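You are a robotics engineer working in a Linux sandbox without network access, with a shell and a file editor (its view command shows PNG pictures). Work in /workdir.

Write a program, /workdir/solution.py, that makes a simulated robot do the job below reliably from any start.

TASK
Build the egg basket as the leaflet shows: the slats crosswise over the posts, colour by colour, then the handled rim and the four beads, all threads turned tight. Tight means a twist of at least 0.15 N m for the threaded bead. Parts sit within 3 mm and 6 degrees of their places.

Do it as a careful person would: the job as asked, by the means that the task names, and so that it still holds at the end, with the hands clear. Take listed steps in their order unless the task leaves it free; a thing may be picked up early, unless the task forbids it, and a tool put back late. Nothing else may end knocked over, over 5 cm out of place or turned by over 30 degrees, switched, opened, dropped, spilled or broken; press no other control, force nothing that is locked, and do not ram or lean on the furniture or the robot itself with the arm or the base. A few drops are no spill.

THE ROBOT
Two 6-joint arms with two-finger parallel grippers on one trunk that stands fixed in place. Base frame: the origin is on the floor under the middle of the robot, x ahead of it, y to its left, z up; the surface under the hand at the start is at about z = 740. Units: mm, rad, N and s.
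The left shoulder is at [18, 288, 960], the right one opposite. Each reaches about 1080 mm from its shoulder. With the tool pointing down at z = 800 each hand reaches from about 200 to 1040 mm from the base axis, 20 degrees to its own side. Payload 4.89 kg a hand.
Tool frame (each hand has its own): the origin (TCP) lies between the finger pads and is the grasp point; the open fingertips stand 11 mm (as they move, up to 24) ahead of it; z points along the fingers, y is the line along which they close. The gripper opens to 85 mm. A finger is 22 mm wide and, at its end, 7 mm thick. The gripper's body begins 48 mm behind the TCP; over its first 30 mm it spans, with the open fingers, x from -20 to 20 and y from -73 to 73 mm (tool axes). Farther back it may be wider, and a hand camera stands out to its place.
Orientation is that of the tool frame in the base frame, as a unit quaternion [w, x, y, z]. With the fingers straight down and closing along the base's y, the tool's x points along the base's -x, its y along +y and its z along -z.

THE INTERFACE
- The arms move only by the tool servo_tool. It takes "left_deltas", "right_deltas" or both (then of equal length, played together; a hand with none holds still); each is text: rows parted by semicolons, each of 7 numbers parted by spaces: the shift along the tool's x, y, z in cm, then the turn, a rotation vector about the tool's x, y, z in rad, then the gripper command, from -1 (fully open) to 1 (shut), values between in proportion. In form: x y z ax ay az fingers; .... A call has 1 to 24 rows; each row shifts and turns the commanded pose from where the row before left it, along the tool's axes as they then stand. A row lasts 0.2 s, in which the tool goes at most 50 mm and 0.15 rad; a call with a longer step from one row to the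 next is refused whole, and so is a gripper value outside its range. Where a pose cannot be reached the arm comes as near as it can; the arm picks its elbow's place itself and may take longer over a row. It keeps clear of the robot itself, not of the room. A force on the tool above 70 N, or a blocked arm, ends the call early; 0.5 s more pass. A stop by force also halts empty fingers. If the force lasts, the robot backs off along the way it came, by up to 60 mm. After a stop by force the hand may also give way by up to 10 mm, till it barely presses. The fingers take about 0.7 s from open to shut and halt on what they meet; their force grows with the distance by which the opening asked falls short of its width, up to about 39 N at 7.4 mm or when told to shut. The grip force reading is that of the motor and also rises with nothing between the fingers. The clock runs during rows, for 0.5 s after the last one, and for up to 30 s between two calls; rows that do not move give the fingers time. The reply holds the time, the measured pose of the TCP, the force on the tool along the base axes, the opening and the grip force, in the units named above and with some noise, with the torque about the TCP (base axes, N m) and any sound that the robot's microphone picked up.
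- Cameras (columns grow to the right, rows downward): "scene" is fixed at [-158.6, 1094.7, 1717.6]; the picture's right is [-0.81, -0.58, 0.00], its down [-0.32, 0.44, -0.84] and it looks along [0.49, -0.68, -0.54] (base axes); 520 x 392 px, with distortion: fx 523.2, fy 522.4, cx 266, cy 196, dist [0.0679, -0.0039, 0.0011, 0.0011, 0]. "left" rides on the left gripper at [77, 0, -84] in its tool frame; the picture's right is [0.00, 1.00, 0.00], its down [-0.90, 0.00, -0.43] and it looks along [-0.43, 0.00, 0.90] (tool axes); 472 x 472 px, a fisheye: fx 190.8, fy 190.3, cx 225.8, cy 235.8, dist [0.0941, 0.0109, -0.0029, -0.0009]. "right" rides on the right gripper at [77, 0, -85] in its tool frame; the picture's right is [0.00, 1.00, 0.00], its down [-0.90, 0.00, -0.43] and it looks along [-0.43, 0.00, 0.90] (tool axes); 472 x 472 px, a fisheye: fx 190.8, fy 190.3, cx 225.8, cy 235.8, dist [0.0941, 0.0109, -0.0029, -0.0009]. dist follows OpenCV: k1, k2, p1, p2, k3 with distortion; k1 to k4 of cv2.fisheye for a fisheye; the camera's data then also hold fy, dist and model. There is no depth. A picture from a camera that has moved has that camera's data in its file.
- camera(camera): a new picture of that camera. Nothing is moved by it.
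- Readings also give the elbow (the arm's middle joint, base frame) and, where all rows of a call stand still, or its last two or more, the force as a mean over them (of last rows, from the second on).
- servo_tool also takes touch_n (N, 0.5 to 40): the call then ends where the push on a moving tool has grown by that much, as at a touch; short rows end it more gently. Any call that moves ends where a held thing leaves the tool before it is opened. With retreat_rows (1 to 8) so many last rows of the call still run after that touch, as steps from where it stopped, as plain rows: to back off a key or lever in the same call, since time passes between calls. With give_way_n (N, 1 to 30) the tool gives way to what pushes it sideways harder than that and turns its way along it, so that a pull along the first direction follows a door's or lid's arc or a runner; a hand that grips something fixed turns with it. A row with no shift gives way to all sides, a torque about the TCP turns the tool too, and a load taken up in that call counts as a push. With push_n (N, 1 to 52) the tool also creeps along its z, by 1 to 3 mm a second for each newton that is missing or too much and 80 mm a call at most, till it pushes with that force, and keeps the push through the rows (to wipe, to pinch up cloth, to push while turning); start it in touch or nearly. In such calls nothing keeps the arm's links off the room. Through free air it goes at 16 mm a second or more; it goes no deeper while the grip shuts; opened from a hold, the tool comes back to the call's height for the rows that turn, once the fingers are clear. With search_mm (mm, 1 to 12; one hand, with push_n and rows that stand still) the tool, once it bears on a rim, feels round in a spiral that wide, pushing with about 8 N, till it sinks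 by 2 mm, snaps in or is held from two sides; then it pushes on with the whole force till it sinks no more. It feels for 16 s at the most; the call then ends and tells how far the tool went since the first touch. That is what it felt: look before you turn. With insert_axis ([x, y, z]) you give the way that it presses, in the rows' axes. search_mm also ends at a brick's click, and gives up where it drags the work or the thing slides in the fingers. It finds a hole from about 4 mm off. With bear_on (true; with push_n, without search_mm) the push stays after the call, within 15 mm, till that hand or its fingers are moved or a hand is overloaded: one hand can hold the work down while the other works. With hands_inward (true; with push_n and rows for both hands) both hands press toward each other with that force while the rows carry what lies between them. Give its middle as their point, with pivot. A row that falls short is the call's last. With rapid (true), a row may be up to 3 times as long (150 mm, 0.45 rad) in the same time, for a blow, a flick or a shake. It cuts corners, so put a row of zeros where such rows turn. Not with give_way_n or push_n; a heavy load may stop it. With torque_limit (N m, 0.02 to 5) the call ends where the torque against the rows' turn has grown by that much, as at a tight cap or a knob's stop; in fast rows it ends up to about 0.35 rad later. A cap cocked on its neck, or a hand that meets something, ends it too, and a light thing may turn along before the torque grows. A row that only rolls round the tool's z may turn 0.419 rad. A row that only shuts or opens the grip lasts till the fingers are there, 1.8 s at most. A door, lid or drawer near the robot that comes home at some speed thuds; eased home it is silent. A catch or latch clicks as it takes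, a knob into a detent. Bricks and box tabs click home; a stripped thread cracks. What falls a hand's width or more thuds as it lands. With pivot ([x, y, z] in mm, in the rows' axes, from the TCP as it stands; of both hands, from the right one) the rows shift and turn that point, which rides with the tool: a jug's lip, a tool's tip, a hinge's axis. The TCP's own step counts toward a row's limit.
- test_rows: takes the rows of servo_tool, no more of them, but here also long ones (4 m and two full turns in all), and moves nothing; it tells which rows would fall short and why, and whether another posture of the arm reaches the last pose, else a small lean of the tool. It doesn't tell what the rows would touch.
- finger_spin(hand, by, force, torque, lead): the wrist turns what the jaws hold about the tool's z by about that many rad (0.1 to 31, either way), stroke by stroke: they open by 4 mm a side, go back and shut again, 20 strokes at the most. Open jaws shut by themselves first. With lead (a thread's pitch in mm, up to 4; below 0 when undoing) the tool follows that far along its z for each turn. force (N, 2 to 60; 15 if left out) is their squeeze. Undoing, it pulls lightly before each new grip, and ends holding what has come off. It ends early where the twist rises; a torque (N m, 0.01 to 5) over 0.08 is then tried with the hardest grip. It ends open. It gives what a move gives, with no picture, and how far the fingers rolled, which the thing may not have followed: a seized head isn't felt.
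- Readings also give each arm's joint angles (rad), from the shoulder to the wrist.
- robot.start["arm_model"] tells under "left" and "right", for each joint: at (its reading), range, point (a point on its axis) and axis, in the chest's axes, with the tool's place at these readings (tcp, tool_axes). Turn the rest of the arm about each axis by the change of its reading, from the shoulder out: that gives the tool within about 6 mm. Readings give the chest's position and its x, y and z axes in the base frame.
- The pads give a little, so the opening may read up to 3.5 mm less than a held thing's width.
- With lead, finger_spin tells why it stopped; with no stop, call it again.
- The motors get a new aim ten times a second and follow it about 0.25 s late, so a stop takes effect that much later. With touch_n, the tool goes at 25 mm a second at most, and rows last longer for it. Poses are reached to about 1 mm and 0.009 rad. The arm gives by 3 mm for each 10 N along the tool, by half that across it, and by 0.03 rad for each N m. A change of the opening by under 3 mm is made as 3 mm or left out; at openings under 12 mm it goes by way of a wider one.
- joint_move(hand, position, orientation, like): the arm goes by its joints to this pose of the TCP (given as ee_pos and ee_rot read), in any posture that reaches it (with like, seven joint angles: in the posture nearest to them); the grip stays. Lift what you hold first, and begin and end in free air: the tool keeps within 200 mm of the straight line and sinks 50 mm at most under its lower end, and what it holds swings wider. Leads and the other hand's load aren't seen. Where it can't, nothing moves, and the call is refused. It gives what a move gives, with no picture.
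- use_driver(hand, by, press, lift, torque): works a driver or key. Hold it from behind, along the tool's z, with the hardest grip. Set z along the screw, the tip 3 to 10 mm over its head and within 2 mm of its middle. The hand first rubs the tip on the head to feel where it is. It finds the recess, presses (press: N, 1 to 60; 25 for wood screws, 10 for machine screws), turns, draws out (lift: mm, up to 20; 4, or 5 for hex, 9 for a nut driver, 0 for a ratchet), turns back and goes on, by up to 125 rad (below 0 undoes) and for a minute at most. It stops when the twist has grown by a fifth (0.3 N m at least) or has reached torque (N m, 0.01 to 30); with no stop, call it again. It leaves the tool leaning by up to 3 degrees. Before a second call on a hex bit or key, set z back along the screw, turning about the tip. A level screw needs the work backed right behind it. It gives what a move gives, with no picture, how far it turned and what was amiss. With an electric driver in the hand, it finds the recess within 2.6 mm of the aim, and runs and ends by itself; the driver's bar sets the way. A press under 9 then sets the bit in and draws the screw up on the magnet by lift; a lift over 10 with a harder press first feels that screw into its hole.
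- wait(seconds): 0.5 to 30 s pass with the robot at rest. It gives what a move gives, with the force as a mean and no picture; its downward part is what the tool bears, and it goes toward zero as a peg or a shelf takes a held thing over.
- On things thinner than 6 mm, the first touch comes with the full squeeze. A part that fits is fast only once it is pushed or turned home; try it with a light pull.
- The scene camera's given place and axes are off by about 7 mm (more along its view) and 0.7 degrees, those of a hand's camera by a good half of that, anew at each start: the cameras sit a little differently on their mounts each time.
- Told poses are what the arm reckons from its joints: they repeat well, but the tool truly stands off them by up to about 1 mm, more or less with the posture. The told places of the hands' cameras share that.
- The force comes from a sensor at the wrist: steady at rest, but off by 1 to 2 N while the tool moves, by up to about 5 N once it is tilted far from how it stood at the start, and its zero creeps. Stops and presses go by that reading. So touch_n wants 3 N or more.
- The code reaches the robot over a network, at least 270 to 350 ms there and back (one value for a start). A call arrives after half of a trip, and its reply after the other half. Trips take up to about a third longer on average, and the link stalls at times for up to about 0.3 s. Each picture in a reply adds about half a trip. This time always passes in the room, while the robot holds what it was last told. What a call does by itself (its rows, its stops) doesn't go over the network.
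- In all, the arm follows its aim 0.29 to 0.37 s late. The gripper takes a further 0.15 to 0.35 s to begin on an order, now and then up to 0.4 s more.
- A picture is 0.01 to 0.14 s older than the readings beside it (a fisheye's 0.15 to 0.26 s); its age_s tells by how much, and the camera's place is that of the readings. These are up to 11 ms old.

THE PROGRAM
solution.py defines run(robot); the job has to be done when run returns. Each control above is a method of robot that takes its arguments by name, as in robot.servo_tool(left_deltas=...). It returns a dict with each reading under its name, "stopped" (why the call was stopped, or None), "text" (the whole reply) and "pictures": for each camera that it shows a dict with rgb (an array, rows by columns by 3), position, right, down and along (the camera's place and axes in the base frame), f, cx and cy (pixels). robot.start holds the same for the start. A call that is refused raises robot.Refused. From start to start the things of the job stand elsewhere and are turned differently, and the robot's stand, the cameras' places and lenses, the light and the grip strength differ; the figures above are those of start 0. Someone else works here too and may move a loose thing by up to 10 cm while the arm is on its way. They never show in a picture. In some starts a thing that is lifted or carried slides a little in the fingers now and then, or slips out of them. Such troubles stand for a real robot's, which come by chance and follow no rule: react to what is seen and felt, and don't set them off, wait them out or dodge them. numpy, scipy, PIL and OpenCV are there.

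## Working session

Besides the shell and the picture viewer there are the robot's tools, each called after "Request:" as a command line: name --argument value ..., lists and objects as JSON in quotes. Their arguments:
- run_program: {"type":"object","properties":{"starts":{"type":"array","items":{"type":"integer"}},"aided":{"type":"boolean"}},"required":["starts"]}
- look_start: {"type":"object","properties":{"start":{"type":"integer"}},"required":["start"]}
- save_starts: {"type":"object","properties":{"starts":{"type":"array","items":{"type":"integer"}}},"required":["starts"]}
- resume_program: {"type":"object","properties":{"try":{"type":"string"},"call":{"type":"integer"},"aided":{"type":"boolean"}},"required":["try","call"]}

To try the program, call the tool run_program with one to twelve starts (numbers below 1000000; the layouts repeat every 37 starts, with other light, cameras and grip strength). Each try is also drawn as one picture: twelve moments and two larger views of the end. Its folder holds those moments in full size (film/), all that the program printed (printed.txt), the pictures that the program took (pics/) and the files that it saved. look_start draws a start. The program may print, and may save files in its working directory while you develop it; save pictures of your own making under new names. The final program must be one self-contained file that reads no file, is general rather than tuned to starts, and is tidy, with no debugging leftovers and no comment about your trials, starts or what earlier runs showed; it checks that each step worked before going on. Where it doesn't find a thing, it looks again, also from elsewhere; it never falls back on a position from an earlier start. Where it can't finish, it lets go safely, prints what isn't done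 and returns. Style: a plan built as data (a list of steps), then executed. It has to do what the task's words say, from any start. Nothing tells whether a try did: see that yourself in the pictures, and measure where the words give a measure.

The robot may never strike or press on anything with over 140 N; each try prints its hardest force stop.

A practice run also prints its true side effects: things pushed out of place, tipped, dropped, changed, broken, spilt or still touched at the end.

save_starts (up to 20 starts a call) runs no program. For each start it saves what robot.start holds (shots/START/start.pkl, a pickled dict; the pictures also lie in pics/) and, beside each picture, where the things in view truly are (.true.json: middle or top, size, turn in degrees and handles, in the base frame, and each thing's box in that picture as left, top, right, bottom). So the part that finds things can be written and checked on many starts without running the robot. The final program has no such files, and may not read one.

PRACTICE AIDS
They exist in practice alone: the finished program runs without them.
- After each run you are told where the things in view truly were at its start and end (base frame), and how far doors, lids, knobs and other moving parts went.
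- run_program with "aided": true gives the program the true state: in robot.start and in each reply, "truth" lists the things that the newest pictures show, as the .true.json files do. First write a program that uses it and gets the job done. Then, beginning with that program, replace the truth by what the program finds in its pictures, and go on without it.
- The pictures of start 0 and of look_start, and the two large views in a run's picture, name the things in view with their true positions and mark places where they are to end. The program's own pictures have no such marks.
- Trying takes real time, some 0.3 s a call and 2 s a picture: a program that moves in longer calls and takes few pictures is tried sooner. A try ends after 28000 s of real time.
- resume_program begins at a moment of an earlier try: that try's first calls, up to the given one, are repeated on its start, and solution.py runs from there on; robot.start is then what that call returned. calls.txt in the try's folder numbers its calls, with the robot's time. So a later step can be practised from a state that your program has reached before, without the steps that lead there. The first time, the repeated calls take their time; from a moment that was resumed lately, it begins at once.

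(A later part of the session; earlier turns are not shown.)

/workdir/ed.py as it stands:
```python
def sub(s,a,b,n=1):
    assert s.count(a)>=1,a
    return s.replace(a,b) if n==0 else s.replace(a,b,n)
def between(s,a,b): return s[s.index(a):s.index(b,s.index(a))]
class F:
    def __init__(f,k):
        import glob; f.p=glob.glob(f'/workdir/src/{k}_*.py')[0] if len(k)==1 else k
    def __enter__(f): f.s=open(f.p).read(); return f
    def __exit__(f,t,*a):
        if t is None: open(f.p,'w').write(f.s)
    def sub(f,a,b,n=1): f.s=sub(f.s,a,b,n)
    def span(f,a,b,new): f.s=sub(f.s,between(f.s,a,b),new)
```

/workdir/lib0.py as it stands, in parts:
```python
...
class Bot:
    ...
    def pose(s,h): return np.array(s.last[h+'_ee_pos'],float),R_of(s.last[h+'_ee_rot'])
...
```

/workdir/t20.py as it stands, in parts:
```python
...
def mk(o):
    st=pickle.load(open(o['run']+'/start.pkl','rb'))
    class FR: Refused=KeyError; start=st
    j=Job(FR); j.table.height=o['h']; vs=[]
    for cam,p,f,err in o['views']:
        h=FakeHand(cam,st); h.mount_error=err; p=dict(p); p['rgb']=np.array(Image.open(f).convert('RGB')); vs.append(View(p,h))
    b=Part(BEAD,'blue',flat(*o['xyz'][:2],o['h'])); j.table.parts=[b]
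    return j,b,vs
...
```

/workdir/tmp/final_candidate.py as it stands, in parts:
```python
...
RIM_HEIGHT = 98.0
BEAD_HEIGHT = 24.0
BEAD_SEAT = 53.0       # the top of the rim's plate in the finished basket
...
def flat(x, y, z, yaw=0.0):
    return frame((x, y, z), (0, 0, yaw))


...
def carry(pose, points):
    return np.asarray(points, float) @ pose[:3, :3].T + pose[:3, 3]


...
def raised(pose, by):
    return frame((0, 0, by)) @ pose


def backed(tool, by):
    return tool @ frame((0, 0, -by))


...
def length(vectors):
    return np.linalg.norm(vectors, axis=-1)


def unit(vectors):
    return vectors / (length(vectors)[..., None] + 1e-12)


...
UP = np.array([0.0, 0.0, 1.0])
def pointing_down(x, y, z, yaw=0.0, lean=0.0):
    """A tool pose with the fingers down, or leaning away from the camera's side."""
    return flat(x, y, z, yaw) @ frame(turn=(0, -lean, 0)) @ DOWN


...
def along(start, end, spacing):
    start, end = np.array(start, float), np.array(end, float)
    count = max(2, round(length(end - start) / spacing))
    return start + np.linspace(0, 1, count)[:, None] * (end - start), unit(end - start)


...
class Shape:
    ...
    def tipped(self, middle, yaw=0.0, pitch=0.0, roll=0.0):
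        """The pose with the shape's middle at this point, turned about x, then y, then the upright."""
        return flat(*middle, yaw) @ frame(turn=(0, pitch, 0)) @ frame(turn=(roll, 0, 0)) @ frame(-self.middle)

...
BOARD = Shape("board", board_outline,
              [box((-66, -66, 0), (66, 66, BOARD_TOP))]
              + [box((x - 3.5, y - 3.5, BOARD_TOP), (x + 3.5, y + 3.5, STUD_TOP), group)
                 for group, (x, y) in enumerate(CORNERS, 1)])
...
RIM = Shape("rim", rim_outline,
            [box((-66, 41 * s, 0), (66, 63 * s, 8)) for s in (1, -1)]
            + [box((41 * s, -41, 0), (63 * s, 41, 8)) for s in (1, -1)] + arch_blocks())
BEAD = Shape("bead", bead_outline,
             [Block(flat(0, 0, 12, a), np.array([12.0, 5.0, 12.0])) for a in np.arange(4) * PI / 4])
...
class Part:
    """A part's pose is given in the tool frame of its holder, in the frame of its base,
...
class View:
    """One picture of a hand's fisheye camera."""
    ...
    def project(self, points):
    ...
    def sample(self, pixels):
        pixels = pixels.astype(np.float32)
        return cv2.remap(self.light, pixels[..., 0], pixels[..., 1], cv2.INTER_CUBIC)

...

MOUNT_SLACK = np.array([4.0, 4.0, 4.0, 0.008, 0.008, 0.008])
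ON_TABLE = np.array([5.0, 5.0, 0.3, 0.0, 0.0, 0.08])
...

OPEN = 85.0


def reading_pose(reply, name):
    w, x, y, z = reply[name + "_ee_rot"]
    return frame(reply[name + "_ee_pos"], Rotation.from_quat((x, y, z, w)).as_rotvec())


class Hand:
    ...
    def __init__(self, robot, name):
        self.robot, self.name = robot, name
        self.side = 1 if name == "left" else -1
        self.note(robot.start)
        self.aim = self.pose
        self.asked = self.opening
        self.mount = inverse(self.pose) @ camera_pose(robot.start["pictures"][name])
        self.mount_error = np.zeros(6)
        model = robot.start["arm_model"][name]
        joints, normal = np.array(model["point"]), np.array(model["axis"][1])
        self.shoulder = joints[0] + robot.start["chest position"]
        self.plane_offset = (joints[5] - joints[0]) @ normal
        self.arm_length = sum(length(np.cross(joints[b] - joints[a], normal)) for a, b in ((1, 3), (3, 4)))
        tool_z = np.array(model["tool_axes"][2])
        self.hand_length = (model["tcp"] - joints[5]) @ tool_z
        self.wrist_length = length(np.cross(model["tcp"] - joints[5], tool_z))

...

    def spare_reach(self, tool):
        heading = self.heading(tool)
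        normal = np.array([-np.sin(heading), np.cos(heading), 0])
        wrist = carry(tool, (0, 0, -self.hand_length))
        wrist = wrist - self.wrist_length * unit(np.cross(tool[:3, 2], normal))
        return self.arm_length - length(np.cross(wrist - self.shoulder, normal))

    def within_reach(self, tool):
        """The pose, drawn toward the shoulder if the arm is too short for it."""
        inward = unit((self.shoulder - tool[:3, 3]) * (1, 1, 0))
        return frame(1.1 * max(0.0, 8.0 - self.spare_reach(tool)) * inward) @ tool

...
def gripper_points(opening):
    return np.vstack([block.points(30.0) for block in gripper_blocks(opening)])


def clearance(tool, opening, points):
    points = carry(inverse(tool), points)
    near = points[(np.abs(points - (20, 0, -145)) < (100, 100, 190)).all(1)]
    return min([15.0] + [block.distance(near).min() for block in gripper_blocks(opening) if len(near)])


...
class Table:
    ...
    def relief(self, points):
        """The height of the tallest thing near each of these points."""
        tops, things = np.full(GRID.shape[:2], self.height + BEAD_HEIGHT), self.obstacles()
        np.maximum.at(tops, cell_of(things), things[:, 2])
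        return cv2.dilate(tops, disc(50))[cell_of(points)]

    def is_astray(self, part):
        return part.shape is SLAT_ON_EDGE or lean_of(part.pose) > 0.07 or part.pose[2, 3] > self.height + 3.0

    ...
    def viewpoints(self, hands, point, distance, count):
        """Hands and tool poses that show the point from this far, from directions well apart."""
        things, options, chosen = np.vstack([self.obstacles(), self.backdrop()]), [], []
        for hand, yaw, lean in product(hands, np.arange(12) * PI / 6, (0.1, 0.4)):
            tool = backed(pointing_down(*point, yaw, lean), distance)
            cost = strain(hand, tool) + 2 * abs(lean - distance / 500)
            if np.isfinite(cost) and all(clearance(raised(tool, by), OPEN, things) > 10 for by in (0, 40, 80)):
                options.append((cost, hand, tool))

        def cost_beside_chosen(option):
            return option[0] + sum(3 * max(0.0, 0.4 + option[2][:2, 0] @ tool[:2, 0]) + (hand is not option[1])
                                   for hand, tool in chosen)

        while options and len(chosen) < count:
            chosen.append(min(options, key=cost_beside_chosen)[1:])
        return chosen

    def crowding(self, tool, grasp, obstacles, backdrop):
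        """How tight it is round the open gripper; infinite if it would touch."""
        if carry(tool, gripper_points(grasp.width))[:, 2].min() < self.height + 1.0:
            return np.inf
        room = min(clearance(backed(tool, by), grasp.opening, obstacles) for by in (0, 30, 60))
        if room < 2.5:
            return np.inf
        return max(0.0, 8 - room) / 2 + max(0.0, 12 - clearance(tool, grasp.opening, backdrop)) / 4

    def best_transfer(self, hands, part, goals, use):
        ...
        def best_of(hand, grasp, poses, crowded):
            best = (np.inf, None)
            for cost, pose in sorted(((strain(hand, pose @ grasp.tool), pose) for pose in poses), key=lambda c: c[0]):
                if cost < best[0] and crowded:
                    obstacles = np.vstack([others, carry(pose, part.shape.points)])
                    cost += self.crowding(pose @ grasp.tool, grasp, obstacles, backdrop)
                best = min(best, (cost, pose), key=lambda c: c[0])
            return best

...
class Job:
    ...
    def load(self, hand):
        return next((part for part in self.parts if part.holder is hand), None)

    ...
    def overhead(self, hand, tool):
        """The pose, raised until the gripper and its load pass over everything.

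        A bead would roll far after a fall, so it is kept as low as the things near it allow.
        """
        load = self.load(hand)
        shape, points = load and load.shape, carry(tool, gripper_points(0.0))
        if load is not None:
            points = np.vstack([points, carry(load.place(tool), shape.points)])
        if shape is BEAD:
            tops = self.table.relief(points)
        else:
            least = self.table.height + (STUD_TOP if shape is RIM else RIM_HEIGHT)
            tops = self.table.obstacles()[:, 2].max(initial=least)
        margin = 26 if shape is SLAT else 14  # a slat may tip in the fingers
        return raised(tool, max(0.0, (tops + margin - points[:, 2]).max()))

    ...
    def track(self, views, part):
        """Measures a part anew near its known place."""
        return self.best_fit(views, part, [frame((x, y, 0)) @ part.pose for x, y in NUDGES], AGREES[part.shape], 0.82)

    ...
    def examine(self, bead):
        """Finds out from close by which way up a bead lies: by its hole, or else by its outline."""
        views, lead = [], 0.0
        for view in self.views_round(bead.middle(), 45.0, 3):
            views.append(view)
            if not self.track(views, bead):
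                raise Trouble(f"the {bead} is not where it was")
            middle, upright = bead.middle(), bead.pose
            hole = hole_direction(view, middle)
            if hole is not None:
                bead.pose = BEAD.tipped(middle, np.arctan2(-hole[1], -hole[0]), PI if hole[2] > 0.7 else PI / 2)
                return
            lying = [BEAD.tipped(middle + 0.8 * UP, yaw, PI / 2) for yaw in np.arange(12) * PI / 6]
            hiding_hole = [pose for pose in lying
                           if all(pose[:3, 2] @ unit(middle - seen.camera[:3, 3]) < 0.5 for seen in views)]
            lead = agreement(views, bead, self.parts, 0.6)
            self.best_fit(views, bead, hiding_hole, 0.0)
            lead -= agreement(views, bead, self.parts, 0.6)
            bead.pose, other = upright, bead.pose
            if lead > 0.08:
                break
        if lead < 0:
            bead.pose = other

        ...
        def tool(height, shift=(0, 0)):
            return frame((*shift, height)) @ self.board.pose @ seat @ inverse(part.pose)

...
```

View /workdir/tmp/m.png

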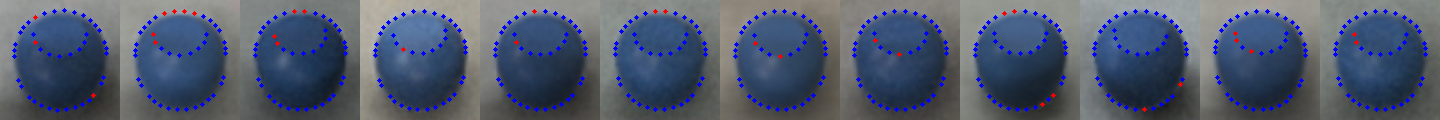

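```bash
cd /workdir && python3 - <<'E'
from ed import F
with F('b') as f:
    f.sub('''MOUNT_SLACK = np''','''def top_unevenness(view, bead):
    """How unevenly a bead's top is shaded: hardly at all if its flat end is up."""
    spots = [(x, y, BEAD_HEIGHT) for x, y in product(range(-4, 5), repeat=2)]
    light = view.sample(view.project(carry(bead.pose, spots)).reshape(9, 9, 2)).mean(-1)
    return cv2.blur(light, (3, 3)).std() / light.mean()


MOUNT_SLACK = np''')
with F('d') as f:
    f.sub('''        self.arm_length = sum(length(np.cross(joints[b] - joints[a], normal)) for a, b in ((1, 3), (3, 4)))
''','''        self.upper_arm, self.forearm = length(np.cross(joints[[3, 4]] - joints[[1, 3]], normal))
''')
    f.span('    def spare_reach','    def within_reach','''    def wrist(self, tool):
        """The wrist's three joints at this pose, from the forearm out."""
        heading = self.heading(tool)
        normal = np.array([-np.sin(heading), np.cos(heading), 0])
        last = carry(tool, (0, 0, -self.hand_length))
        middle = last - self.wrist_length * unit(np.cross(tool[:3, 2], normal))
        return middle - (middle - self.shoulder) @ normal * normal, middle, last

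    def spare_reach(self, tool):
        return self.upper_arm + self.forearm - length(self.wrist(tool)[0] - self.shoulder)

    def arm_points(self, tool):
        """Points just under the forearm and the wrist at this pose."""
        wrist = self.wrist(tool)
        span, way = length(wrist[0] - self.shoulder), unit(wrist[0] - self.shoulder)
        bend = np.arccos(np.clip((span ** 2 + self.upper_arm ** 2 - self.forearm ** 2)
                                 / (2 * span * self.upper_arm), -1, 1))
        elbow = self.shoulder + self.upper_arm * (np.cos(bend) * way + np.sin(bend) * unit(UP - way[2] * way))
        middles = np.vstack([along(start, end, 25.0)[0] for start, end in zip((elbow, *wrist), wrist)])
        return (middles[:, None] + LINK_UNDERSIDE).reshape(-1, 3)

''')
    f.sub('''OPEN = 85.0
''','''OPEN = 85.0
LINK_UNDERSIDE = np.array([(0, 0, -60), (40, 0, -45), (-40, 0, -45), (0, 40, -45), (0, -40, -45)])
''')
with F('e') as f:
    f.sub('''    def is_astray(self''','''    def fouls_arm(self, hand, tool):
        """Whether the forearm or the wrist would come down on something at this pose."""
        points = hand.arm_points(tool)
        return points[:, 2].min() < self.height + BEAD_SEAT + RIM_HEIGHT and (points[:, 2] < self.relief(points)).any()

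    def is_astray(self''')
    f.sub('''            if np.isfinite(cost) and all(clearance(raised(tool, by), OPEN, things) > 10 for by in (0, 40, 80)):
''','''            if (np.isfinite(cost) and not self.fouls_arm(hand, tool)
                    and all(clearance(raised(tool, by), OPEN, things) > 10 for by in (0, 40, 80))):
''')
    f.sub('''    def crowding(self, tool, grasp, obstacles, backdrop):
        """How tight it is round the open gripper; infinite if it would touch."""''','''    def crowding(self, hand, tool, grasp, obstacles, backdrop):
        """How tight it is round the open gripper; infinite if it or the arm would touch."""''')
    f.sub('''        if room < 2.5:
''','''        if room < 2.5 or any(self.fouls_arm(hand, backed(tool, by)) for by in (0, 60)):
''')
    f.sub('self.crowding(pose @','self.crowding(hand, pose @')
with F('f') as f:
    f.sub('''        """The pose, raised until the gripper and its load pass over everything.''','''        """The pose, raised until the arm, the gripper and its load pass over everything.''')
    f.sub('''        shape, points = load and load.shape, carry(tool, gripper_points(0.0))
''','''        shape, points = load and load.shape, np.vstack([hand.arm_points(tool), carry(tool, gripper_points(0.0))])
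''')
    f.sub('''a bead lies: by its hole, or else by its outline."""''','''a bead lies: by its hole, its flat top, or else its outline."""''')
    f.sub('''                return
            lying = [''','''                return
            if top_unevenness(view, bead) < 0.05:
                return
            lying = [''')
E
awk 'length>120' src/*.py; cat > t22.py <<'E'
from t20 import *
U=[];Ly=[]
res=iter(pickle.load(open('tmp/exam2.pkl','rb')))
for o in ex:
    j,b,vs=mk(o)
    for v in vs:
        r=next(res); b.pose=r['pose']; (Ly if o['lean'] else U).append(top_unevenness(v,b))
L,mount,err=pickle.load(open('tmp/beadviews.pkl','rb'))
class H: pass
h=H(); h.mount=mount; h.mount_error=err; h.opening=44
for p,t in L:
    b=Part(BEAD,'blue',BEAD.tipped((*t['centre'][:2],752))); j.table.parts=[b]; v=View(p,h); j.track([v],b); (Ly if t['tilt'] else U).append(top_unevenness(v,b))
print(np.percentile(U,[5,50,80,90,97,99,100]).round(3),np.round(U[-7:],3)); print(np.sort(Ly).round(3))
st=pickle.load(open('runs/025_start27/start.pkl','rb'))
class FR: Refused=KeyError; start=st
j=Job(FR); T=reading_pose(dict(right_ee_pos=[838.3,-19.8,794.0],right_ee_rot=[0.182,0.809,-0.354,0.432]),'right')
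print(np.round(j.right.wrist(T)),j.right.arm_points(T)[0]+(0,0,60),j.right.upper_arm,j.right.forearm)
B=Part(BOARD,'wood',flat(587,12,740)); j.table.parts=[B,Part(RIM,'white',flat(0,0,45),base=B)]
print([j.table.fouls_arm(j.right,raised(T,z)) for z in range(0,80,10)])
ns={}; import types,sys; m=types.ModuleType('old'); sys.modules['old']=m; exec(open('tmp/final_candidate.py').read(),m.__dict__); jo=m.Job(FR)
r=np.random.default_rng(0); print(max(abs(a.spare_reach(t)-b.spare_reach(t)) for a,b in zip(j.hands,jo.hands) for t in [pointing_down(*r.uniform((400,-400,760,-3,-1),(1000,400,1000,3,1))) for _ in range(300)]))
E
python3 t22.py
```

```text
[0.014 0.029 0.044 0.056 0.075 0.093 0.131] [0.027 0.048 0.018 0.019 0.017 0.016 0.017]
[0.106 0.118 0.151 0.155 0.169 0.174 0.179 0.18  0.186 0.187 0.196 0.204
 0.216 0.228 0.242 0.253 0.279 0.28  0.362 0.397 0.52  0.523 0.541 0.548
 0.548 0.555 0.578 0.595]
[[688. -39. 900.]
 [619.  76. 900.]
 [700. 126. 930.]] [ 402.03253545 -212.3308172  1103.45828683] 425.0462835925678 392.02352796012707
[np.True_, np.True_, np.True_, np.False_, np.False_, np.False_, np.False_, np.False_]
2.2737367544323206e-13
```

```bash
cd /workdir && ls && cat build.sh && wc -l src/*.py && md5sum solution.py tmp/final_candidate.py
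```

```text
build.sh
cam0.py
collect.py
collect2.py
dev.py
e1.py
e2.py
e3.py
e4.py
e5.py
ed.py
faults.txt
lib0.py
meas0.py
meas1.py
pics
q1.py
q2.py
q3.py
q4.py
q5.py
q6.py
replay.py
runs
shots
show.py
solution.py
src
start0
stats.py
t1.py
t10.py
t11.py
t12.py
t13.py
t14.py
t15.py
t16.py
t17.py
t18.py
t19.py
t2.py
t20.py
t21.py
t22.py
t3.py
t4.py
t5.py
t6.py
t7.py
t8.py
t9.py
tmp
tools_m.py
x1.py
x2.py
x3.py
x3_body.py
x4.py
x4_body.py
x_common.py
x_res.py
x_spy.py
#!/bin/bash
# usage: build.sh [extra.py]   (extra overrides run)
cd /workdir; cat src/*.py $1 > solution.py; python3 -c "import ast;ast.parse(open('solution.py').read())"
  339 src/a_geometry.py
  200 src/b_fitting.py
  156 src/c_finding.py
  152 src/d_hand.py
  221 src/e_grasps.py
  680 src/f_job.py
 1748 total
1cb336b5782c5b03d0d3c5851d4129b5  solution.py
1cb336b5782c5b03d0d3c5851d4129b5  tmp/final_candidate.py
```

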